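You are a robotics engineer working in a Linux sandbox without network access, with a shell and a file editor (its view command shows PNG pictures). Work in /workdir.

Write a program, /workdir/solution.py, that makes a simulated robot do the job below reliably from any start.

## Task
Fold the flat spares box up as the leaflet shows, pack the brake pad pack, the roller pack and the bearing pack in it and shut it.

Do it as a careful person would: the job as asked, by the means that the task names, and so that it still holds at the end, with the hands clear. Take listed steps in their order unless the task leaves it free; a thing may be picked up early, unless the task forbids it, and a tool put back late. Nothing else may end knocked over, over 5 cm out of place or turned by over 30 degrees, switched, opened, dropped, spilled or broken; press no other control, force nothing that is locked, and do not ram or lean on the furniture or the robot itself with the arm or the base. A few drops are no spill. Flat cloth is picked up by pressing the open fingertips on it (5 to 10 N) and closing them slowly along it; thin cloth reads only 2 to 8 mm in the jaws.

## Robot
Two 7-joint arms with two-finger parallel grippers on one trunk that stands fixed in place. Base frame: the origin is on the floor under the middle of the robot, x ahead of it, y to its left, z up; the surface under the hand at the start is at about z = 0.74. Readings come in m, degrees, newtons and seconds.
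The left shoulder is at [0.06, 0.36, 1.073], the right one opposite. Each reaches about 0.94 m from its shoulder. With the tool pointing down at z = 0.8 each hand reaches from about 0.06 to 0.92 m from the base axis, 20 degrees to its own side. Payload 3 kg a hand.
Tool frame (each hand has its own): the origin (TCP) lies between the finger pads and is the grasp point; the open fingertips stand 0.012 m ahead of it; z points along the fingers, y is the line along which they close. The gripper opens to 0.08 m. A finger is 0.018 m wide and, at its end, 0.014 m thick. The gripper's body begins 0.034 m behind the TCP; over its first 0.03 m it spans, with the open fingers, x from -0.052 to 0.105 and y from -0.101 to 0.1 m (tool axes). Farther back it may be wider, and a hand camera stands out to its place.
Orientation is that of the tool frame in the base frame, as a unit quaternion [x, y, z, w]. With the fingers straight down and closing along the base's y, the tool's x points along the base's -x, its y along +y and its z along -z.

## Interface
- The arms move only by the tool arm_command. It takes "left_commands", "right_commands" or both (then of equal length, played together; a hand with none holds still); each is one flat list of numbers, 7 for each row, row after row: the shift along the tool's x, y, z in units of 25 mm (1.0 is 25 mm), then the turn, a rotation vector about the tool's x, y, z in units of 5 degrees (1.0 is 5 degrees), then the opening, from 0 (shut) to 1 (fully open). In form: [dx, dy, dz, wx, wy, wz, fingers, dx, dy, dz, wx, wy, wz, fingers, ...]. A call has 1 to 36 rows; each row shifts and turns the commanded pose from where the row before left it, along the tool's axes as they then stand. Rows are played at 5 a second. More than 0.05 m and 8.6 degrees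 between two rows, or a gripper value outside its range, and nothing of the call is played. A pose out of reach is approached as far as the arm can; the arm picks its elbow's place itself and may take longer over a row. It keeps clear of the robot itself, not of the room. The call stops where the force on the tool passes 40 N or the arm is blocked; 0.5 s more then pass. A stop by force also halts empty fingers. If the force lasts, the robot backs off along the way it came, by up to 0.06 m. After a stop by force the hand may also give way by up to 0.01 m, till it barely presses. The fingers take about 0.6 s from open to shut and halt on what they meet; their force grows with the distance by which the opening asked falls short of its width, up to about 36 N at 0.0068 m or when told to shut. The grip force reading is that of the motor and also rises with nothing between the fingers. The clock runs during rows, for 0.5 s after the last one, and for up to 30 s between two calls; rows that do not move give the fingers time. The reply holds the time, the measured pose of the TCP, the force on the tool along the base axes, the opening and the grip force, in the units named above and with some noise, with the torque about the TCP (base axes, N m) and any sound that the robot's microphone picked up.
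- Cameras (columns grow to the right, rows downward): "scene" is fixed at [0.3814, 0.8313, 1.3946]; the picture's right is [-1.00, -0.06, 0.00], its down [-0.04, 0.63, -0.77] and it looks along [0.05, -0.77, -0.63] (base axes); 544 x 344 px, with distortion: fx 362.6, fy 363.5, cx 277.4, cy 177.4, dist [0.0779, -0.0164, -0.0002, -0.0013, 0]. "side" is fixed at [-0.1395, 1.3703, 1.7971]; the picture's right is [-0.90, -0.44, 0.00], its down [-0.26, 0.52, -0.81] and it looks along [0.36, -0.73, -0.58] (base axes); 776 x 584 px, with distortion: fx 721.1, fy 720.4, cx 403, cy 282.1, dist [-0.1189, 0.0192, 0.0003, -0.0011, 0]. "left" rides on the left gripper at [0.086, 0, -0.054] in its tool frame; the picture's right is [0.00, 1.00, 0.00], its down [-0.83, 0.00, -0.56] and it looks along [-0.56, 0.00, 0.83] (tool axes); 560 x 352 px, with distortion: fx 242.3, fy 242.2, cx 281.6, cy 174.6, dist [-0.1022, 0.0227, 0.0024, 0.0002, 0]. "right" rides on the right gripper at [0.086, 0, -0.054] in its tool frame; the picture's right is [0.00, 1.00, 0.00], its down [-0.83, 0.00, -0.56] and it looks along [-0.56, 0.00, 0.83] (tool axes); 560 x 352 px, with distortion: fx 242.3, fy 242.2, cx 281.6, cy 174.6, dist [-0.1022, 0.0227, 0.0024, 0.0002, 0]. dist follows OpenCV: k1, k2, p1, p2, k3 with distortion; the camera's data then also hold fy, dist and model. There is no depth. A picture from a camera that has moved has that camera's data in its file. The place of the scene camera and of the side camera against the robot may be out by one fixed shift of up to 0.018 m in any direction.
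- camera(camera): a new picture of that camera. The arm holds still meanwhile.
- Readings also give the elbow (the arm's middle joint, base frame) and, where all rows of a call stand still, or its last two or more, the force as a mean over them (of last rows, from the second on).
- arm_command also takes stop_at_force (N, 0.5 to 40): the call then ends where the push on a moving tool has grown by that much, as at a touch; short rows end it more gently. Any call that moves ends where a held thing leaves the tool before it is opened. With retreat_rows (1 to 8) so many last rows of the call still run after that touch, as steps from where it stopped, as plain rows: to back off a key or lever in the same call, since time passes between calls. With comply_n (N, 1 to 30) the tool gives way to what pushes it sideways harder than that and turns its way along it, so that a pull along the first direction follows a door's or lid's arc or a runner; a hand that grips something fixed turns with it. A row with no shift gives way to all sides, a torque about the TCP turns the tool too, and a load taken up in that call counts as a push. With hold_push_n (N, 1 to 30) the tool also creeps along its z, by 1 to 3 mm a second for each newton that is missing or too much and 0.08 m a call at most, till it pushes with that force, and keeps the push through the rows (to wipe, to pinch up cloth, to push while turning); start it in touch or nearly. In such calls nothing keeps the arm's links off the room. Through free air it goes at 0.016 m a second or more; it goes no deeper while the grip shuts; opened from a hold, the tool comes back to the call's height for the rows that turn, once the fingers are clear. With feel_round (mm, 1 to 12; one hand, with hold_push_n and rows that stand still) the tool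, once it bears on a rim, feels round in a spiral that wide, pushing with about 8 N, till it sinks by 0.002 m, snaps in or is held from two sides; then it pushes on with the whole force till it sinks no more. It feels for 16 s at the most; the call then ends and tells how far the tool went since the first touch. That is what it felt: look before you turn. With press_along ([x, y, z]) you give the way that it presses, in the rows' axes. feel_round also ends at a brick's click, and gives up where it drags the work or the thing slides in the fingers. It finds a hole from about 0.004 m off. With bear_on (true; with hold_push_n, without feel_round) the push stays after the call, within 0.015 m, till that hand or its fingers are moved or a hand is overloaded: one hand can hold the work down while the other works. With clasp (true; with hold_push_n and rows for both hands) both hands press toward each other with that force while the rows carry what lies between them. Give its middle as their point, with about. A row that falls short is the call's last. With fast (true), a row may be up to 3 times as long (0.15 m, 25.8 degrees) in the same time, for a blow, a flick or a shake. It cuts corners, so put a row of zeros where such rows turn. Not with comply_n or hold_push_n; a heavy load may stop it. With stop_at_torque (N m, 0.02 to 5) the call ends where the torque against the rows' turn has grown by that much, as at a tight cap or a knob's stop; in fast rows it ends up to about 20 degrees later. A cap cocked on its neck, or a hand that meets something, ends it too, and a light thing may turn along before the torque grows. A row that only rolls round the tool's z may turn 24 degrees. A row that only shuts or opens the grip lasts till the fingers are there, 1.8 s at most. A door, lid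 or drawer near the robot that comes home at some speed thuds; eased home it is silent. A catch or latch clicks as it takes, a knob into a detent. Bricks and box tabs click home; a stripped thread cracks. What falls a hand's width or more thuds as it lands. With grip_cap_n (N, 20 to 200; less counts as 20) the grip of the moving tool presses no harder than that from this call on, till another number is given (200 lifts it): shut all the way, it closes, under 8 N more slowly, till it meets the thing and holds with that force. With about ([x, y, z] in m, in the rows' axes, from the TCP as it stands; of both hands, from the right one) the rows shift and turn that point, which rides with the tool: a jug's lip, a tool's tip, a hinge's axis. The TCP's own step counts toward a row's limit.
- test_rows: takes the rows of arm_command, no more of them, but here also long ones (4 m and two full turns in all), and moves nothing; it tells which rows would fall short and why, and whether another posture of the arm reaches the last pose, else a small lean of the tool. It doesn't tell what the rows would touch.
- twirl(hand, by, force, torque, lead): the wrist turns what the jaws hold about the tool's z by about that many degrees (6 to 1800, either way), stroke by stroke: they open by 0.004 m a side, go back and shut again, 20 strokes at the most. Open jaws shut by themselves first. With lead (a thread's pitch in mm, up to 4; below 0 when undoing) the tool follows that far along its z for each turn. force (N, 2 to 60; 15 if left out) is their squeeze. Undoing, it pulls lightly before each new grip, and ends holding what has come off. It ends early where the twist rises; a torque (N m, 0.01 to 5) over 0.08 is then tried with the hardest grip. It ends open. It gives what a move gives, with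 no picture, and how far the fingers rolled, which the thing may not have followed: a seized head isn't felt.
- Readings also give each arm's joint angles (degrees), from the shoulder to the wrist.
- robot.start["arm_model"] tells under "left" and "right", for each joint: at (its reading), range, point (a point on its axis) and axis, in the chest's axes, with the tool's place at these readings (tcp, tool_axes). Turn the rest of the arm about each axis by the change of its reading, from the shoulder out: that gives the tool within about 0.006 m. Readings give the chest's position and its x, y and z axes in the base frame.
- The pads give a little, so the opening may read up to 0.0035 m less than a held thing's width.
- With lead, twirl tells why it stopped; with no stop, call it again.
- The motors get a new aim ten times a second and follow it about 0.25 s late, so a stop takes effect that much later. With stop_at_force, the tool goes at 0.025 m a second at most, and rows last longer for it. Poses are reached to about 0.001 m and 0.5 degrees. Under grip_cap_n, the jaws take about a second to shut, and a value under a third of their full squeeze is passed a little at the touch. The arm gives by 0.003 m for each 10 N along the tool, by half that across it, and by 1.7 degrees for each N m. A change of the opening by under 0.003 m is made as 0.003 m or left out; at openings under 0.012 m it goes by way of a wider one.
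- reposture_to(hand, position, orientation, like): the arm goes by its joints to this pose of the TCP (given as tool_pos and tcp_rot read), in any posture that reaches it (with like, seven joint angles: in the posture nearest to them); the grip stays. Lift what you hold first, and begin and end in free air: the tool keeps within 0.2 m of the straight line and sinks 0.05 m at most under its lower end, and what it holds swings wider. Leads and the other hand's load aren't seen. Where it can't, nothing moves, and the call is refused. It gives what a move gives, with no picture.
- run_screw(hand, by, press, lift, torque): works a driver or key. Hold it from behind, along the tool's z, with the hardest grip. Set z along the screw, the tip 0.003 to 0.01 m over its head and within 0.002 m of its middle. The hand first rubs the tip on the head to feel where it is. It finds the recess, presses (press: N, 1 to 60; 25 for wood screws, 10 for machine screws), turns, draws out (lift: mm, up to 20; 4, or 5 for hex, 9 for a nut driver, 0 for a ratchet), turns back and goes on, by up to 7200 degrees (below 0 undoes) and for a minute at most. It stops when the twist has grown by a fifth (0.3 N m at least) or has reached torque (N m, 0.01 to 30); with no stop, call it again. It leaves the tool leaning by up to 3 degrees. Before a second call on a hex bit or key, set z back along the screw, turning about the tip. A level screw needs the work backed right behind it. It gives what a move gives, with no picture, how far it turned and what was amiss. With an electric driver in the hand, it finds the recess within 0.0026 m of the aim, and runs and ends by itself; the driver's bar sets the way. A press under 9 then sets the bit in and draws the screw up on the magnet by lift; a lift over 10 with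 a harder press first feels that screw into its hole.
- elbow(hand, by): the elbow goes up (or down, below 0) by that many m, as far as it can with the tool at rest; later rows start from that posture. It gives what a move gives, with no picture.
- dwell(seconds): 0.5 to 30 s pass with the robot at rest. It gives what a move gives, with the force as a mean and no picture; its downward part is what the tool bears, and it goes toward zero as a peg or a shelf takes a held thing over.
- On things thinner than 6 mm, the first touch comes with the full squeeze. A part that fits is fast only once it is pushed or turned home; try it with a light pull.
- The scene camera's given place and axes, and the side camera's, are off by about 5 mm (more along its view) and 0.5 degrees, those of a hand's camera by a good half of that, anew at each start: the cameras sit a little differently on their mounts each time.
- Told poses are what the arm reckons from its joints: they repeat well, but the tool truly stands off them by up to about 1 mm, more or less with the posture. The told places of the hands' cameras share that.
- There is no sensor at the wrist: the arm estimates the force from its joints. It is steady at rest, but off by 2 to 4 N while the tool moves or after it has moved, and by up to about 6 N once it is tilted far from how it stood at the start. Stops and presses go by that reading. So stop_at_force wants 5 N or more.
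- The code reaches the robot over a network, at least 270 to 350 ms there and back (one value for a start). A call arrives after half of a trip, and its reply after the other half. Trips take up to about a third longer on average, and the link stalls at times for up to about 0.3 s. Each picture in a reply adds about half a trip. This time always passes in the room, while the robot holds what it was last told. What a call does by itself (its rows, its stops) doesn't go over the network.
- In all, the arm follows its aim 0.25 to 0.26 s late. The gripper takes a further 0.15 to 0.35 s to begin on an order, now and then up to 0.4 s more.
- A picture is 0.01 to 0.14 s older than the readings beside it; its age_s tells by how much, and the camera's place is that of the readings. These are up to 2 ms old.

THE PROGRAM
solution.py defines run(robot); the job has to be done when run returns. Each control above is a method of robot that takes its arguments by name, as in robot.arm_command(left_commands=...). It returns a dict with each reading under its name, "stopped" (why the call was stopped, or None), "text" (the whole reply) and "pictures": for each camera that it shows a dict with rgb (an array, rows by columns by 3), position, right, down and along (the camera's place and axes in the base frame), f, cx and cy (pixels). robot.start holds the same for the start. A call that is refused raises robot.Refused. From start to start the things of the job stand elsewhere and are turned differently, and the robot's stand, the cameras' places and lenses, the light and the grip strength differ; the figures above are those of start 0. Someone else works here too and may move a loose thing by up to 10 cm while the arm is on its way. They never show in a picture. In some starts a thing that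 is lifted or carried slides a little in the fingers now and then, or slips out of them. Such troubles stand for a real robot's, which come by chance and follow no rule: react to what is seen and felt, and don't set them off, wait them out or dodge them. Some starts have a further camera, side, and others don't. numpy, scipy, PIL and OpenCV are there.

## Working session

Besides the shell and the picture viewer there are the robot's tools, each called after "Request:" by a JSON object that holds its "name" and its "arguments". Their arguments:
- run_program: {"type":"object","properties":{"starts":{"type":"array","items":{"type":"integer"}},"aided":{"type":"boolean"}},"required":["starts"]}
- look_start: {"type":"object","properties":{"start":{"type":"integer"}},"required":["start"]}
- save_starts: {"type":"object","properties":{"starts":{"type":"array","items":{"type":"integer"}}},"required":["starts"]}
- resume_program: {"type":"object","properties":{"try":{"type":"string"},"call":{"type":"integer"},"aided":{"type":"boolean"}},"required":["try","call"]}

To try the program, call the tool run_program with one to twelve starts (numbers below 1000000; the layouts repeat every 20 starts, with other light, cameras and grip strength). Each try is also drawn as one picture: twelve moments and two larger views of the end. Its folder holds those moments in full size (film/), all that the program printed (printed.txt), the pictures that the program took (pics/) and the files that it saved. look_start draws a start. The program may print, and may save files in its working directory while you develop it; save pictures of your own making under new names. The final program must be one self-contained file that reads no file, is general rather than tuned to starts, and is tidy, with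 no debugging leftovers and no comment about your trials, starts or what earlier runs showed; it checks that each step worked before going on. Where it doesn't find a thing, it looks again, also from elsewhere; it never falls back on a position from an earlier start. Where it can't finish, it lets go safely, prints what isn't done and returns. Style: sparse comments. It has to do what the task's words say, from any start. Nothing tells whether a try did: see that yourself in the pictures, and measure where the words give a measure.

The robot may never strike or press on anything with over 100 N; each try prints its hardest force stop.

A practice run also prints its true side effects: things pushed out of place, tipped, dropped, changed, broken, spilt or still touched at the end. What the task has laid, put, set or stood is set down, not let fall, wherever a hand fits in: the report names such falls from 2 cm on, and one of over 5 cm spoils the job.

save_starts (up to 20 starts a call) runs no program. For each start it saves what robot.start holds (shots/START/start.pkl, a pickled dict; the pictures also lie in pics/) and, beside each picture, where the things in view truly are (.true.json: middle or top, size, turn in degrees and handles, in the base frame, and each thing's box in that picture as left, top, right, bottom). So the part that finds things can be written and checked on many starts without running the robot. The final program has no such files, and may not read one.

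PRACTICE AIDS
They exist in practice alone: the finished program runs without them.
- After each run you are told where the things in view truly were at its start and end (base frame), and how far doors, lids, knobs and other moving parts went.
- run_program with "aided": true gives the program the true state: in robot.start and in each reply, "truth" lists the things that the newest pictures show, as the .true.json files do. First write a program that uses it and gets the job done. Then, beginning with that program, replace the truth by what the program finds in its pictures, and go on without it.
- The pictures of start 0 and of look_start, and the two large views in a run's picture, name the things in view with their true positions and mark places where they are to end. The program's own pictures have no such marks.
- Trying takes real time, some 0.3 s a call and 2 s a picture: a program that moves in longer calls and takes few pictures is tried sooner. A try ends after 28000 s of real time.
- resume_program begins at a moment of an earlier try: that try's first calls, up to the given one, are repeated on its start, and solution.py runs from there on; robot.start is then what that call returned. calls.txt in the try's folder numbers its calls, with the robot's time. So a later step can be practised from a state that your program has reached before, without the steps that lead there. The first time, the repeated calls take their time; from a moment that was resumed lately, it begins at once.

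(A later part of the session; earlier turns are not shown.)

View /tmp/a.png

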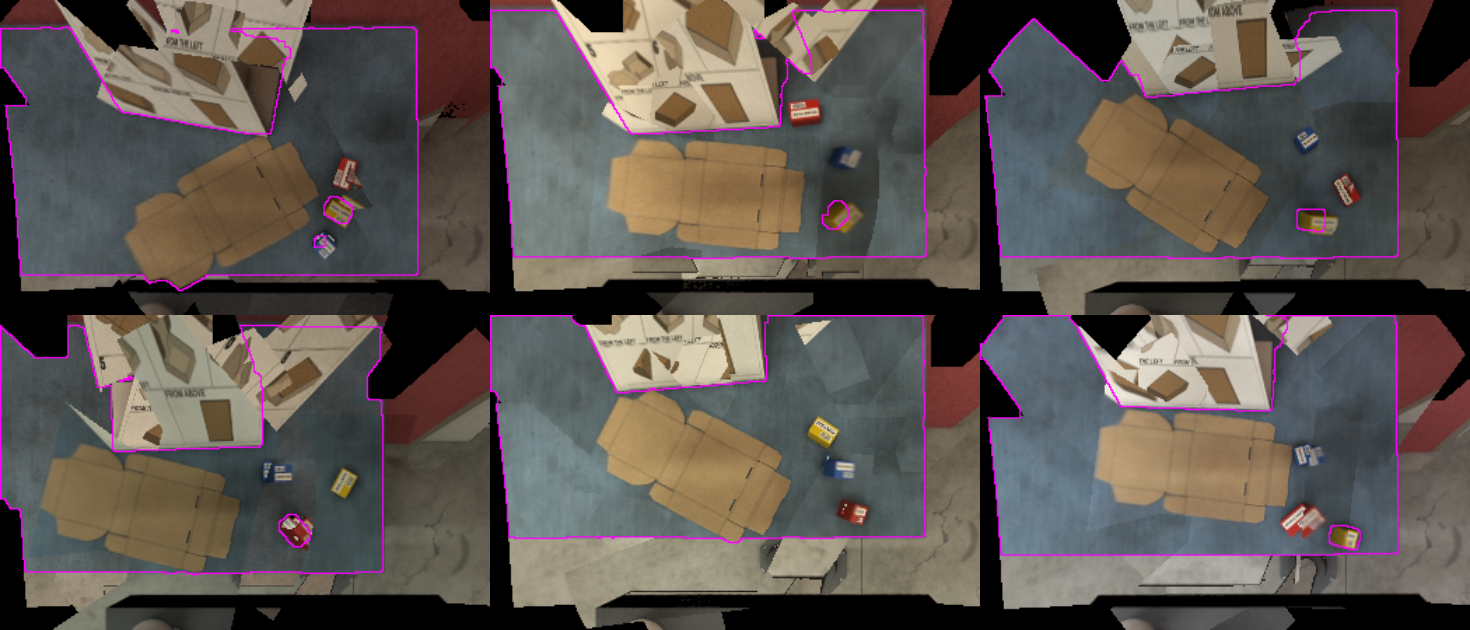

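```bash
cd /workdir; ls; ls src dev; wc -l src/* dev/*; cat src/a_rig.py
```

```text
dev
pics
runs
shots
solution.py
src
start0
dev:
base0.py
base1.py
clr.py
fold1.py
fold2.py
fold3.py
fold4.py
fold5.py
log.py
model.py
mont.py
plan.py
rd.py
truth.py
vd.py
vis0.py

src:
a_rig.py
b_sight.py
c_steps.py
dbg.py
  218 src/a_rig.py
  454 src/b_sight.py
  222 src/c_steps.py
   41 src/dbg.py
   35 dev/base0.py
  120 dev/base1.py
   10 dev/clr.py
   89 dev/fold1.py
   60 dev/fold2.py
   30 dev/fold3.py
   19 dev/fold4.py
   22 dev/fold5.py
    9 dev/log.py
  141 dev/model.py
    5 dev/mont.py
   29 dev/plan.py
    6 dev/rd.py
   16 dev/truth.py
   33 dev/vd.py
    9 dev/vis0.py
 1568 total
"""Folds the flat spares box, packs the three packs in it and shuts it.

Lengths are in mm and angles in degrees. Poses are those of the fingertips in a work frame that lies on the table,
mostly the box's own: origin in the middle of its base, y toward the lid, x toward the wall farther from the robot.
"""
import cv2
import numpy as np
from scipy.linalg import block_diag
from scipy.ndimage import gaussian_filter1d, maximum_filter1d
from scipy.optimize import least_squares
from scipy.spatial import ConvexHull
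from scipy.spatial.transform import Rotation

X, Y, Z = np.eye(3)
HANDS = ('left', 'right')
TABLE = 740.0
TIP = 12.0
CARD = 2.8


class Trouble(Exception):
    pass


def sin(a):
    return np.sin(np.radians(a))


def cos(a):
    return np.cos(np.radians(a))


def unit(v):
    return np.asarray(v, float) / np.linalg.norm(v)


def wrap(a, period=360):
    return (a + period / 2) % period - period / 2


def rot(axis, angle):
    return Rotation.from_rotvec(unit(axis) * np.radians(angle)).as_matrix()


def rotvec(R):
    return np.degrees(Rotation.from_matrix(R).as_rotvec())


def pol(az):
    return np.array([cos(az), sin(az), 0.0])


def rigid(R=np.eye(3), p=(0, 0, 0)):
    T = np.eye(4)
    T[:3, :3], T[:3, 3] = R, p
    return T


def att(az, lean=0):
    """Fingers down, the hand's camera toward azimuth az, the wrist leaning that way by lean."""
    return rot(pol(az + 90), lean) @ np.column_stack([pol(az), pol(az + 90) * -1, -Z])


# ---------------------------------------------------------------- arms

SHOULDER = {'left': np.array([60, 360, 1073.0]), 'right': np.array([60, -360, 1073.0])}
LINKS = [(0, 0, 0), (0, 0, -90), (0, 316, 90), (82.5, 0, 90), (-82.5, 384, -90), (0, 0, 90), (88, 0, 90)]
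JOINT_SIGN, JOINT_ZERO = np.array([1, 1, 1, -1, 1, -1, 1]), np.array([0, 0, 0, 0, 0, 180, 45])
JOINT_LO, JOINT_HI = np.array([-164, -99, -164, 6, -164, -33, -209]), np.array([164, 99, 164, 174, 164, 179, 119])


def link_frames(hand, q):
    T, frames = rigid(p=SHOULDER['right']), []
    for (a, d, twist), angle in zip(LINKS, JOINT_SIGN * np.asarray(q) + JOINT_ZERO):
        ct, st, c, s = cos(twist), sin(twist), cos(angle), sin(angle)
        T = T @ np.array([[c, -s, 0, a], [s * ct, c * ct, -st, -d * st], [s * st, c * st, ct, d * ct], [0, 0, 0, 1]])
        frames.append(T)
    frames.append(T @ rigid(rot(Z, 135), 207 * Z))
    mirror = np.diag([1, -1 if hand == 'left' else 1, 1, 1])
    return [mirror @ f @ mirror for f in frames]


def swivel(hand, q):
    """How far the elbow is swung outward from straight up."""
    frames = link_frames(hand, q)
    wrist, elbow = unit(frames[4][:3, 3] - SHOULDER[hand]), frames[3][:3, 3] - SHOULDER[hand]
    up = unit(Z - wrist * wrist[2])
    return np.degrees(np.arctan2(elbow @ np.cross(up, wrist) * (1 if hand == 'left' else -1), elbow @ up))


def joints_for(hand, p, R, elbow):
    """Joint angles for a pose of the TCP, as far from their limits as can be found."""
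    def miss(q):
        T = link_frames(hand, q)[-1]
        return np.r_[(p - T[:3, 3]) / 5, rotvec(R @ T[:3, :3].T), 0.3 * wrap(elbow - swivel(hand, q))]

    found = []
    for roll in (-45, -140, 50):
        q = np.array([0, 50, 50, 125, -60, 45, roll], float)
        for _ in range(30):
            e = miss(q)
            if np.abs(e).max() < 0.05:
                break
            J = np.column_stack([(e - miss(q + 0.01 * d)) / 0.01 for d in np.eye(7)])
            dq = np.linalg.solve(J.T @ J + 1e-4 * np.eye(7), J.T @ e)
            q = np.clip(q + dq * min(1, 20 / np.abs(dq).max()), JOINT_LO, JOINT_HI)
        found.append((min((q - JOINT_LO).min(), (JOINT_HI - q).min()) - 20 * np.abs(e).max(), tuple(q)))
    return list(max(found)[1])


def way(p=None, R=None, gap=None):
    """A waypoint; what is left out stays as it is."""
    return None if p is None else np.array(p, float), R, gap


STILL = way()


class Rig:
    def __init__(self, robot):
        self.robot, self.reply, self.heard = robot, robot.start, ''
        self.origin, self.axes = TABLE * Z, np.eye(3)
        self.target = {h: self.tcp(h) for h in HANDS}
        self.opening = {h: self.gap(h) for h in HANDS}

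    def set_frame(self, x=0.0, y=0.0, yaw=0.0):
        self.origin, self.axes = np.array([x, y, TABLE]), rot(Z, yaw)

    def tcp(self, hand):
        return (1000 * np.array(self.reply[hand + '_tool_pos']),
                Rotation.from_quat(self.reply[hand + '_tcp_rot']).as_matrix())

    def _to_frame(self, p, R):
        return self.axes.T @ (p + TIP * R[:, 2] - self.origin), self.axes.T @ R

    def _to_tcp(self, p, R):
        R = self.axes @ R
        return self.origin + self.axes @ p - TIP * R[:, 2], R

    def tip(self, hand):
        return self._to_frame(*self.tcp(hand))

    def aim(self, hand):
        return self._to_frame(*self.target[hand])

    def lag(self, hand):
        return self.tip(hand)[0] - self.aim(hand)[0]

    def force(self, hand):
        return self.axes.T @ np.array(self.reply[hand + '_contact_force'])

    def gap(self, hand):
        return min(80.0, 1000 * self.reply[hand + '_finger_gap'])

    def _rows(self, hand, waypoints, step, turn):
        (p0, R0), gap, rows = self.aim(hand), self.opening[hand], []
        for p, R, g in waypoints:
            p, R, gap = p0 if p is None else p, R0 if R is None else R, gap if g is None else g
            w = rotvec(R0.T @ R)
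            n = int(np.ceil(max(1, np.linalg.norm(p - p0) / step, np.linalg.norm(w) / turn) - 1e-6))
            rows += [(p0 + (p - p0) * k / n, R0 @ Rotation.from_rotvec(np.radians(w) * k / n).as_matrix(), gap)
                     for k in range(1, n + 1)]
            p0, R0 = p, R
        return rows

    def move(self, step=35, turn=8, options=None, **paths):
        """Plays the waypoints of one hand or both. True if stop_at_force ended the move."""
        plan = {h: self._rows(h, path, step, turn) for h, path in paths.items()}
        done, total = 0, max(map(len, plan.values()))
        while done < total:
            commands = {}
            for hand, rows in plan.items():
                numbers = []
                for k in range(done, min(done + 36, total)):
                    p, R, self.opening[hand] = rows[min(k, len(rows) - 1)]
                    (p0, R0), (p, R) = self.target[hand], self._to_tcp(p, R)
                    numbers += [*R0.T @ (p - p0) / 25, *rotvec(R0.T @ R) / 5, self.opening[hand] / 80]
                    self.target[hand] = p, R
                commands[hand + '_commands'] = [float(v) for v in numbers]
            self.reply = self.robot.arm_command(**commands, **(options or {}))
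            self.heard += str(self.reply.get('heard', ''))
            why = self.reply['stopped']
            if not why:
                done += 36
                continue
            if 'held thing left' in why:
                plan.update({h: [(*self.aim(h), self.opening[h])] for h in HANDS if h not in plan})
            self.target = {h: self.tcp(h) for h in HANDS}
            if 'as was asked' in why:
                return True
            if 'held thing left' not in why:
                raise Trouble(why)
            done += max(1, int(why.split('row ')[1].split()[0].strip(':')) - 1)
        return False

    def go(self, hand, *waypoints, **how):
        return self.move(**{hand: waypoints}, **how)

    def wait(self, seconds):
        self.reply = self.robot.dwell(seconds=seconds)

    def posture(self, hand, p, R, elbow):
        """Goes to a pose in free air and, if there is a way, arrives with the elbow swung outward by elbow."""
        at, axes = self._to_tcp(np.array(p, float), R)
        try:
            self.reply = self.robot.reposture_to(
                hand=hand, position=[float(v) for v in at / 1000],
                orientation=[float(v) for v in Rotation.from_matrix(axes).as_quat()],
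                like=[float(v) for v in joints_for(hand, at, axes, elbow)])
        except self.robot.Refused as e:
            log('posture refused', hand, p, elbow, e, np.array(joints_for(hand, at, axes, elbow)))
            self.go(hand, way(p, R))
            return False
        self.target[hand] = self.tcp(hand)
        if self.reply['stopped']:
            self.target = {h: self.tcp(h) for h in HANDS}
            raise Trouble(self.reply['stopped'])
        return True
```

```bash
cd /workdir; cat src/b_sight.py
```

```text
# ---------------------------------------------------------------- cameras

def block(xs, ys, zs):
    return np.array([[x, y, z] for x in xs for y in ys for z in zs], float)


def solid(points):
    """A convex body as the planes that bound it."""
    return np.unique(ConvexHull(points).equations.round(6), axis=0)


def placed(planes, T):
    return planes @ np.linalg.inv(T)


FINGER = solid(np.vstack([block((-11, 11), (-2, 15), (14,)), block((-12, 12), (-2, 28), (-22, -40))]))
PALM = solid(block((-31, 31), (-106, 106), (-31, -130)))
WRIST = [solid(block((-56, 118), (-26, 26), (-44, -110))), solid(block((-75, 75), (-75, 75), (-110, -380)))]


class View:
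    """A picture from a hand's camera, in table coordinates: the base frame, lowered to the table top."""

    def __init__(self, picture, hand, tools, mount):
        self.hand, self.rgb = hand, picture['rgb'].astype(np.float32)
        self.log = np.log(self.rgb + 12)
        told = np.array([picture[k] for k in ('right', 'down', 'along')])
        self.told = 1000 * np.array(picture['position']) - TABLE * Z, told
        self.focal, self.centre = np.array([picture['f'], picture.get('fy', picture['f'])]), [picture['cx'], picture['cy']]
        self.dist = picture.get('dist', np.zeros(5))
        self.mount(mount)
        self.hands = []
        for h, (T, gap) in tools.items():
            fingers = [placed(FINGER, T @ rigid(rot(Z, a)) @ rigid(p=gap / 2 * Y)) for a in (0, 180)]
            self.hands += fingers + [placed(part, T) for part in [PALM] + WRIST * (h != hand)]

    def mount(self, error):
        """Corrects the camera's told place by a shift and a turn in its own axes."""
        eye, axes = self.told
        self.eye, self.axes = eye + error[:3] @ axes, Rotation.from_rotvec(np.radians(error[3:])).as_matrix().T @ axes

    def project(self, points):
        """Pixels; far outside the picture for what the camera can't see."""
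        local = (points - self.eye) @ self.axes.T
        depth = np.maximum(local[..., 2], 1e-3)
        x, y = np.clip(local[..., 0] / depth, -3, 3), np.clip(local[..., 1] / depth, -3, 3)
        (k1, k2, p1, p2, k3), r = self.dist, x * x + y * y
        s = 1 + r * (k1 + r * (k2 + r * k3))
        return np.stack([x * s + 2 * p1 * x * y + p2 * (r + 2 * x * x),
                         y * s + 2 * p2 * x * y + p1 * (r + 2 * y * y)], -1) * self.focal + self.centre

    def inside(self, pixels, margin=0):
        return ((pixels >= margin) & (pixels <= np.array(self.rgb.shape[1::-1]) - 1 - margin)).all(-1)

    def clear(self, points, bodies=()):
        """Which points are hidden neither by the hands nor by these bodies."""
        ray, seen = self.eye - points, np.ones(len(points), bool)
        start = 0.5 / np.linalg.norm(ray, axis=1)
        for planes in [*self.hands, *bodies]:
            rate = ray @ planes[:, :3].T + 1e-9
            share = -(points @ planes[:, :3].T + planes[:, 3]) / rate
            enters, leaves = np.where(rate < 0, share, 0).max(1), np.where(rate > 0, share, 1).min(1)
            seen &= np.maximum(enters, start) > leaves
        return seen

    def sample(self, image, pixels):
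        flat = pixels.reshape(len(pixels), -1, 2).astype(np.float32)
        values = cv2.remap(image, flat, None, cv2.INTER_LINEAR, borderMode=cv2.BORDER_REPLICATE)
        return values.reshape(pixels.shape[:-1] + image.shape[2:])


# ---------------------------------------------------------------- the box

def flipped(outline, sx=-1, sy=1):
    return [(sx * x, sy * y) for x, y in outline]


def symmetric(*half):
    return [*half, *flipped(half)[::-1]]


SIDE = [(91.5, -83.5), (145, -83.5), (145, 83.5), (91.5, 83.5)]
EAR = [(94.5, 83.5), (143.3, 83.5), (143.3, 122), (132.5, 142.5), (94.5, 142.5)]
WING = [(87.5, 146), (96, 147.5), (106, 153), (115, 163), (133, 196), (133, 279), (87.5, 296.5)]
# Parent, a point of the crease, its axis, and the outline in the flat blank. The angles of the base and of the back
# wall are those against the table, about the crease between them.
PANELS = {
    'base': (None, (0, 86.5), -X, symmetric((91.5, -86.5), (91.5, 86.5))),
    'far side': ('base', (91.5, 0), -Y, SIDE),
    'near side': ('base', (-91.5, 0), Y, flipped(SIDE)),
    'far back ear': ('far side', (0, 83.5), X, EAR),
    'near back ear': ('near side', (0, 83.5), X, flipped(EAR)),
    'far front ear': ('far side', (0, -83.5), -X, flipped(EAR, 1, -1)),
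    'near front ear': ('near side', (0, -83.5), -X, flipped(EAR, -1, -1)),
    'front wall': ('base', (0, -86.5), -X, symmetric((92.5, -86.5), (92.5, -139.8))),
    'wall top': ('front wall', (0, -139.8), -X, symmetric((88, -139.8), (88, -146.5))),
    'inner wall': ('wall top', (0, -146.5), -X, symmetric((88, -146.5), (86, -198.5), (68, -198.5), (66, -201.5),
                                                          (33, -201.5), (31, -198.5))),
    'back wall': (None, (0, 86.5), X, symmetric((92.5, 86.5), (92.5, 139.5))),
    'lid': ('back wall', (0, 139.5), X, symmetric((88, 139.5), (88, 303.5))),
    'far wing': ('lid', (87.5, 0), -Y, WING),
    'near wing': ('lid', (-87.5, 0), Y, flipped(WING)),
    'flap': ('lid', (0, 303.5), X, symmetric((82.5, 303.5), (71, 348.5))),
}
NAMES = list(PANELS)
PARENT = np.array([NAMES.index(p[0]) if p[0] else -1 for p in PANELS.values()])
PIVOT = np.array([[*p[1], CARD / 2] for p in PANELS.values()])
AXIS = np.array([p[2] for p in PANELS.values()])
OUTLINE = [np.array([[x, y, CARD / 2] for x, y in p[3]]) for p in PANELS.values()]
PLATES = [solid(np.vstack([o - 0.3 * Z, o + 0.3 * Z])) for o in OUTLINE]


def carried_by():
    carries = np.eye(len(NAMES), dtype=bool)
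    for i, parent in enumerate(PARENT):
        if parent >= 0:
            carries[:, i] |= carries[:, parent]
    return carries


def edge_pieces():
    """Short pieces of the cut edges and creases: panel, is a crease, middle, half length as a vector, way outward."""
    pieces = []
    for i, outline in enumerate(OUTLINE):
        for a, b in zip(outline, np.roll(outline, -1, 0)):
            on = [j for j in range(len(NAMES)) if (j == i or PARENT[j] == i)
                  and np.abs(np.cross([a - PIVOT[j], b - PIVOT[j]], AXIS[j])).max() < 0.6]
            length, out = np.linalg.norm(b - a), unit(np.cross(b - a, Z))
            if length < 8 or on not in ([], [i]) or i == 0:
                continue
            n = int(np.ceil(length / 16))
            out *= np.sign(out @ (a - outline.mean(0)))
            pieces += [(i, bool(on), a + (b - a) * (k + 0.5) / n, (b - a) * 0.42 / n, out) for k in range(n)]
    return [np.array(column) for column in zip(*pieces)]


CARRIES = carried_by()
PANEL_OF, IS_CREASE, MIDDLE, HALF, OUTWARD = edge_pieces()


def dot(a, b):
    return (a * b).sum(-1, keepdims=True)


def units(v):
    return v / (np.linalg.norm(v, axis=-1, keepdims=True) + 1e-9)


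class Box:
    """Place (x, y, z, yaw) and fold angles, fitted to the edges in pictures."""

    def __init__(self, x, y, yaw):
        self.state = np.r_[x, y, 0, yaw, np.zeros(len(NAMES))]

    def __getitem__(self, name):
        return self.state[4 + NAMES.index(name)]

    def __setitem__(self, name, angle):
        self.state[4 + NAMES.index(name)] = angle

    def place(self):
        return self.state[[0, 1, 3]]

    def frames(self):
        turns, frames = Rotation.from_rotvec(AXIS * np.radians(self.state[4:, None])).as_matrix(), []
        root = rigid(rot(Z, self.state[3]), self.state[:3])
        for parent, R, pivot in zip(PARENT, turns, PIVOT):
            frames.append((root if parent < 0 else frames[parent]) @ rigid(R, pivot - R @ pivot))
        return np.array(frames)

    def bodies(self):
        return [placed(plate, T) for plate, T in zip(PLATES, self.frames())]

    def edges(self, view, panels):
        """The pieces in sight: panel, point, half length and, where the fluted face shows, half its width."""
        frames, keep = self.frames(), panels[PANEL_OF]
        panel, crease = PANEL_OF[keep], IS_CREASE[keep, None]
        R = frames[panel, :3, :3]
        point, half, out = [np.einsum('nij,nj->ni', R, v[keep]) for v in (MIDDLE, HALF, OUTWARD)]
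        point += frames[panel, :3, 3]
        sight, face = units(view.eye - point), R[:, :, 2] * CARD / 2
        fluted = ~crease & (dot(out, sight) > 0)
        onward = np.einsum('nij,nj->ni', frames[np.maximum(PARENT[panel], 0), :3, :3], OUTWARD[keep])
        across, corner = units(np.cross(half, sight)), units(out - onward)
        contour = dot(out, across) * dot(onward, across) < 0
        fold = CARD / 2 * np.where(contour, across * np.sign(dot(out, across)),
                                   corner * np.where(dot(corner, sight) > 0, 1, -1.4))
        point += np.where(crease, fold, ~fluted * face * np.sign(dot(face, sight)))
        seen = (~crease | (dot(out, onward) < cos(28)))[:, 0]
        seen &= view.inside(view.project(point + half), 3) & view.inside(view.project(point - half), 3)
        seen &= np.abs(dot(units(half), sight))[:, 0] < 0.93
        ends = np.vstack([point[seen] + half[seen], point[seen] - half[seen]])
        seen[seen] = view.clear(ends, self.bodies()).reshape(2, -1).all(0)
        return panel[seen], point[seen], half[seen], (face * fluted)[seen], crease[seen, 0]

    def measure(self, view, reach, panels=None):
        """For each piece in sight, how much it looks like an edge at each half pixel across it, and how it moves."""
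        panel, point, half, width, crease = self.edges(view, np.ones(len(NAMES), bool) if panels is None else panels)
        if not len(panel):
            return None
        at, along = view.project(point), (view.project(point + half) - view.project(point - half)) / 2
        across = units(along[:, ::-1] * [1, -1])
        slope = np.hstack([dot(view.project(point + 0.1 * d) - at, across) / 0.1 for d in np.eye(3)])
        spread = np.minimum(np.round(1.8 * np.abs(dot(slope, width))).astype(int), 10)
        steps = np.arange(-2 * reach - 16, 2 * reach + 17) / 2
        pixels = (at[:, None, None] + steps[:, None, None] * across[:, None, None]
                  + np.linspace(-1, 1, 15)[:, None] * along[:, None, None])
        patch, shown = view.sample(view.log, pixels), view.inside(pixels[:, :, 7], 1)
        rise = gaussian_filter1d(patch.mean(2), 1.5, axis=1, order=1) * 5 * shown[..., None]
        # A fluted face shows as a bar that is dark, at least in its holes.
        grey = patch.mean(3)
        dark = gaussian_filter1d(grey.mean(2) - 2 * grey.std(2), 1.5, axis=1, order=1) * 5 * shown
        middle = np.arange(16, len(steps) - 16)
        down, up = [np.maximum(0, sign * np.take_along_axis(dark, middle + sign * spread, 1)) for sign in (-1, 1)]
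        bar = (down + up + np.minimum(down, up)) / 2
        strength = np.where(spread > 0, bar, np.sqrt((rise[:, middle] ** 2).mean(2)))
        return dict(panel=panel, point=point, slope=slope, crease=crease, spread=spread[:, 0], at=at, across=across, along=along,
                    score=strength / (strength + 0.2))

    def rates(self, view, found):
        """Pixels across each piece for a unit of each number of the state, and of the camera's mount."""
        frames, point, slope = self.frames(), found['point'], found['slope']
        axes = np.einsum('nij,nj->ni', frames[:, :3, :3], AXIS)
        pivots = np.einsum('nij,nj->ni', frames[:, :3, :3], PIVOT) + frames[:, :3, 3]
        torque = np.radians(np.cross(point[:, None] - np.vstack([self.state[:3], view.eye, pivots]), slope[:, None]))
        folds = (torque[:, 2:] * axes).sum(2) * CARRIES.T[found['panel']]
        return np.hstack([slope, torque[:, 0, 2:], folds]), -np.hstack([slope @ view.axes.T, torque[:, 1] @ view.axes.T])

    def shift(self, views, panels, reach):
        """Tries all places within reach."""
        span = np.arange(-reach, reach + 0.1)
        tried = np.array(np.meshgrid(span, span, 0, np.arange(-reach, reach + 0.1, 2) / 4)).reshape(4, -1).T
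        total = -0.002 * (tried ** 2).sum(1)
        for view in views:
            found = self.measure(view, 30, panels)
            if found:
                score = maximum_filter1d(found['score'], 3, axis=1)
                offsets = np.clip(np.round(2 * self.rates(view, found)[0][:, :4] @ tried.T), -60, 60).astype(int)
                total += np.take_along_axis(score, offsets + 60, 1).sum(0)
        self.state[:4] += tried[total.argmax()]

    def sweep(self, views, name, angles, panels):
        """Tries these angles for one fold."""
        panels, totals = panels & CARRIES[NAMES.index(name)], []
        for self[name] in angles:
            found = [self.measure(view, 1, panels) for view in views]
            totals.append(sum((f['score'].max(1) - 0.45) @ np.where(f['crease'], 0.5, 1) for f in found if f))
        self[name] = angles[np.argmax(totals)]
        self.totals = np.array(totals)

    def refine(self, views, mounts, slack, reaches=(5, 4, 3, 2, 2)):
        """Least squares for the state and the cameras' mounts; slack says how far each number may be out."""
        n, prior = len(self.state), self.state.copy()
        known = block_diag(np.diag(1 / slack ** 2), mounts.known, np.diag(np.tile(1 / WOBBLE ** 2, len(views))))
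        change = np.zeros(len(known))
        for reach in reaches:
            H, pull, hits = known.copy(), -known @ change, np.zeros((2, len(NAMES)))
            for k, view in enumerate(views):
                shared, own = n + 6 * HANDS.index(view.hand) + np.arange(6), n + 12 + 6 * k + np.arange(6)
                view.mount(mounts.error[shared - n] + change[shared] + change[own])
                found = self.measure(view, reach)
                if not found:
                    continue
                offset, score = peaks(found['score'], reach)
                J = np.zeros((len(offset), len(known)))
                J[:, :n], J[:, shared] = self.rates(view, found)
                J[:, own] = J[:, shared]
                noise = (0.4 + 0.3 * (found['slope'] ** 2).sum(1)) * np.where(found['crease'], 6, 1)
                weight = np.clip(4 * score - 1.2, 0, 1) / (noise + (4 * offset / reach) ** 2 / 3)
                H += J.T * weight @ J
                pull += J.T @ (weight * offset)
                cut = ~found['crease']
                np.add.at(hits, (0, found['panel']), cut)
                np.add.at(hits, (1, found['panel']), cut & (score > 0.4) & (np.abs(offset) < 1.5))
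                view.found = dict(found, offset=offset, peak=score, weight=weight)
            change += np.linalg.solve(H, pull)
            self.state = prior + change[:n]
        spread = np.linalg.inv(H)
        self.doubt, (self.in_sight, self.matched) = np.sqrt(np.diag(spread))[:n], hits
        return Mounts(mounts.error + change[n:n + 12], spread[n:n + 12, n:n + 12])


def peaks(score, reach):
    """The offset in pixels and the height of the best peak near the middle of each row."""
    steps, rows = np.arange(-2 * reach, 2 * reach + 1) / 2, np.arange(len(score))
    inner = score[:, 1:-1]
    tops = inner * (inner >= score[:, :-2]) * (inner >= score[:, 2:])
    best = (tops * (1 - 0.3 * (steps[1:-1] / reach) ** 2)).argmax(1)
    a, b, c = [score[rows, best + k] for k in range(3)]
    return steps[best + 1] + np.clip(0.25 * (c - a) / np.maximum(2 * b - a - c, 1e-6), -0.25, 0.25), tops[rows, best]


WOBBLE = np.array([0.4, 0.4, 0.4, 0.1, 0.1, 0.1])


class Mounts:
    """How the two hand cameras sit, against what they tell, and how well that is known."""

    def __init__(self, error=np.zeros(12), spread=np.diag(np.tile([2, 2, 3.5, 0.3, 0.3, 0.3], 2) ** 2)):
        self.error, self.known = error, np.linalg.inv(spread)

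    def __getitem__(self, hand):
        return self.error.reshape(2, 6)[HANDS.index(hand)]


def fit(box, views, mounts, loose, reach=10):
    """Follows the box to what the views show; loose gives the range of each fold that may have changed much."""
    unsure = CARRIES[[NAMES.index(name) for name in loose]].any(0)
    box.shift(views, ~unsure, reach)
    for k, (name, (low, high)) in enumerate(loose.items()):
        later = CARRIES[[NAMES.index(n) for n in list(loose)[k + 1:]]].any(0)
        box.sweep(views, name, np.arange(low, high + 1, 1.5), ~later)
    slack = np.r_[3, 3, 0.3, 1, np.where(np.abs(box.state[4:]) < 4, 0.7, 3)]
    return box.refine(views, mounts, slack)


# ---------------------------------------------------------------- the packs

# Size, and how far a pixel's log colour is from being the pack's.
PACKS = {
    'brake pad pack': ((80, 50, 21), lambda r, g, b: r - g - 0.52),
    'roller pack': ((68, 46, 20), lambda r, g, b: g - b - 0.68),
    'bearing pack': ((48, 48, 19), lambda r, g, b: np.minimum(b - r - 0.4, b - g - 0.19)),
}
AROUND = np.array([pol(a)[:2] for a in range(0, 360, 15)])


def blobs(view, name):
    """The outline pixels of each patch of the pack's colour."""
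    mask = PACKS[name][1](*cv2.split(cv2.GaussianBlur(view.log, (0, 0), 0.7))) > 0
    mask = mask.astype(np.uint8)
    solid_parts = cv2.dilate(cv2.erode(mask, np.ones((3, 3), np.uint8)), np.ones((13, 13), np.uint8))
    count, labels = cv2.connectedComponents(solid_parts | cv2.dilate(mask, np.ones((3, 3), np.uint8)))
    found = [np.argwhere((labels == k) & (mask > 0))[:, ::-1] for k in np.unique(labels[solid_parts > 0])]
    return [cv2.convexHull(pixels.astype(np.int32))[:, 0].astype(float) for pixels in found if len(pixels) > 40]


class Pack:
    """A pack as it lies: its size along its own axes, z up, and its pose."""

    def __init__(self, name, size, pose):
        self.name, self.size, self.pose, self.misfit = name, np.array(size, float), pose, np.inf

    def corners(self, pose=None):
        pose = self.pose if pose is None else pose
        return block(*np.outer(self.size, [-0.5, 0.5])) @ pose[:3, :3].T + pose[:3, 3]

    def fit(self, sightings, slack, bodies=()):
        """Moves the pack till its outline matches the patches; slack is for shifts and turns along its own axes."""
        start = self.pose

        def moved(p):
            return start @ rigid(Rotation.from_rotvec(np.radians(p[3:6] * slack[3:])).as_matrix(), p[:3] * slack[:3])

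        def misses(p):
            return np.concatenate([
                (((view.project(self.corners(moved(p))) @ AROUND.T).max(0) + p[6] / 2 - (hull @ AROUND.T).max(0))
                 * np.linalg.norm(start[:3, 3] - view.eye) / view.focal[0])[use]
                for (view, hull), use in zip(sightings, used)] + [p])

        p = np.zeros(7)
        for _ in range(2):
            corners, used = self.corners(moved(p)), []
            for view, _ in sightings:
                pixels = view.project(corners)
                shown = view.inside(pixels, 2) & view.clear(corners, bodies)
                used.append(shown[(pixels @ AROUND.T).argmax(0)])
            p = least_squares(misses, p, loss='soft_l1').x
        left = misses(p)[:-7]
        self.pose, self.misfit = moved(p), np.abs(left).mean() if len(left) >= 8 else np.inf
        return self


def on_plane(view, pixels, z):
    matrix = np.array([[view.focal[0], 0, view.centre[0]], [0, view.focal[1], view.centre[1]], [0, 0, 1]])
    flat = cv2.undistortPoints(pixels[:, None], matrix, np.array(view.dist, float))[:, 0]
    rays = np.column_stack([flat, np.ones(len(flat))]) @ view.axes
    return view.eye + rays * ((z - view.eye[2]) / np.minimum(rays[:, 2], -1e-3))[:, None]


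def find_pack(name, views, floor=lambda p: 0, bodies=()):
    """The pack lying on any of its faces, or None."""
    (a, b, c), patches, best = PACKS[name][0], [(view, hull) for view in views for hull in blobs(view, name)], None
    spots = [on_plane(view, hull, c / 2) for view, hull in patches]
    boxes = [cv2.minAreaRect(spot[:, :2].astype(np.float32)) for spot in spots]
    likely = [k for k, (at, extent, _) in enumerate(boxes)
              if 20 < max(extent) < 2 * a and 100 < at[0] < 900 and abs(at[1]) < 700]
    for k in likely:
        at, _, turn = boxes[k]
        same = [j for j in likely if np.linalg.norm(np.subtract(boxes[j][0], at)) < 35]
        if k != max(same, key=lambda j: cv2.contourArea(patches[j][1].astype(np.float32))):
            continue
        for size, odds in (((a, b, c), 0), ((a, c, b), 0.6), ((b, c, a), 0.9)):
            for yaw in (turn, turn + 90):
                pack = Pack(name, size, rigid(rot(Z, yaw), [*at, floor(at) + size[2] / 2]))
                pack.fit([patches[j] for j in same], np.array([30, 30, 0, 0, 0, 40]), bodies)
                rank = pack.misfit + odds - 0.3 * len(same)
                if pack.misfit < 3.5 and (best is None or rank < best[0]):
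                    best = rank, pack


# ---------------------------------------------------------------- the table

CELL = 4
GRID = np.stack(np.meshgrid(np.arange(100, 1000, CELL), np.arange(-600, 800, CELL), [0], indexing='ij'), -1)[:, :, 0]


def from_above(view):
    """The picture laid on the table's plane: log red over green, log green over blue, and where it shows that."""
    pixels = view.project(GRID)
    shown = view.inside(pixels, 1) & (np.linalg.norm(GRID - view.eye, axis=2) < 2.5 * view.eye[2])
    shown[shown] = view.clear(GRID[shown])
    r, g, b = cv2.split(view.sample(cv2.GaussianBlur(view.log, (0, 0), 1), pixels))
    return np.stack([r - g, g - b], -1), shown & (g > 3.6)


def footprint(outlines, margin=0, origin=GRID[0, 0], shape=GRID.shape[:2]):
    mask = np.zeros(shape, np.uint8)
    for outline in outlines:
        cv2.fillConvexPoly(mask, cv2.convexHull(np.round((outline - origin)[:, 1::-1] / CELL).astype(np.int32)), 1)
    return cv2.distanceTransform(1 - mask, cv2.DIST_L2, 5) * CELL <= margin


def outlines(box):
    return [outline @ T[:3, :3].T + T[:3, 3] for outline, T in zip(OUTLINE, box.frames())]


def find_blank(views):
    card = np.zeros(GRID.shape[:2], np.float32)
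    for colour, shown in map(from_above, views):
        card += shown * np.where((np.abs(colour - [0.21, 0.35]) < [0.13, 0.17]).all(2), 1, -1)
    card, best = np.pad(np.clip(card, -1, 1), 95), (-np.inf,)
    for yaw in range(-60, 61, 2):
        shape, rim = [footprint(outlines(Box(0, 0, yaw)), m, -95 * CELL, (191, 191)) for m in (0, 16)]
        score = cv2.matchTemplate(card, (2.0 * shape - rim).astype(np.float32), cv2.TM_CCORR) / rim.sum()
        best = max(best, (score.max(), *GRID[np.unravel_index(score.argmax(), score.shape)][:2], yaw))
    return Box(*best[1:]) if best[0] > 0.6 else None


def find_room(views, box, packs):
    """How far each place on the table is from its edge and from what else stands on it."""
    things = footprint(outlines(box), 8) | footprint([p.corners() for p in packs], 16)
    rim, maps = footprint(outlines(box), 50) & ~things, [from_above(view) for view in views]
    bare = things.copy()
    for hand in HANDS:
        own = [m for m, view in zip(maps, views) if view.hand == hand]
        table = np.median(np.vstack([colour[shown & rim] for colour, shown in own]), axis=0)
        for colour, shown in own:
            bare |= shown & (np.abs(colour - table) < 0.09).all(2) & (np.abs((colour - table).sum(2)) < 0.13)
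    bare = cv2.morphologyEx(cv2.medianBlur(bare.astype(np.uint8), 3), cv2.MORPH_CLOSE, np.ones((5, 5), np.uint8))
    return cv2.distanceTransform(np.pad(bare, 1), cv2.DIST_L2, 5)[1:-1, 1:-1] * CELL
```

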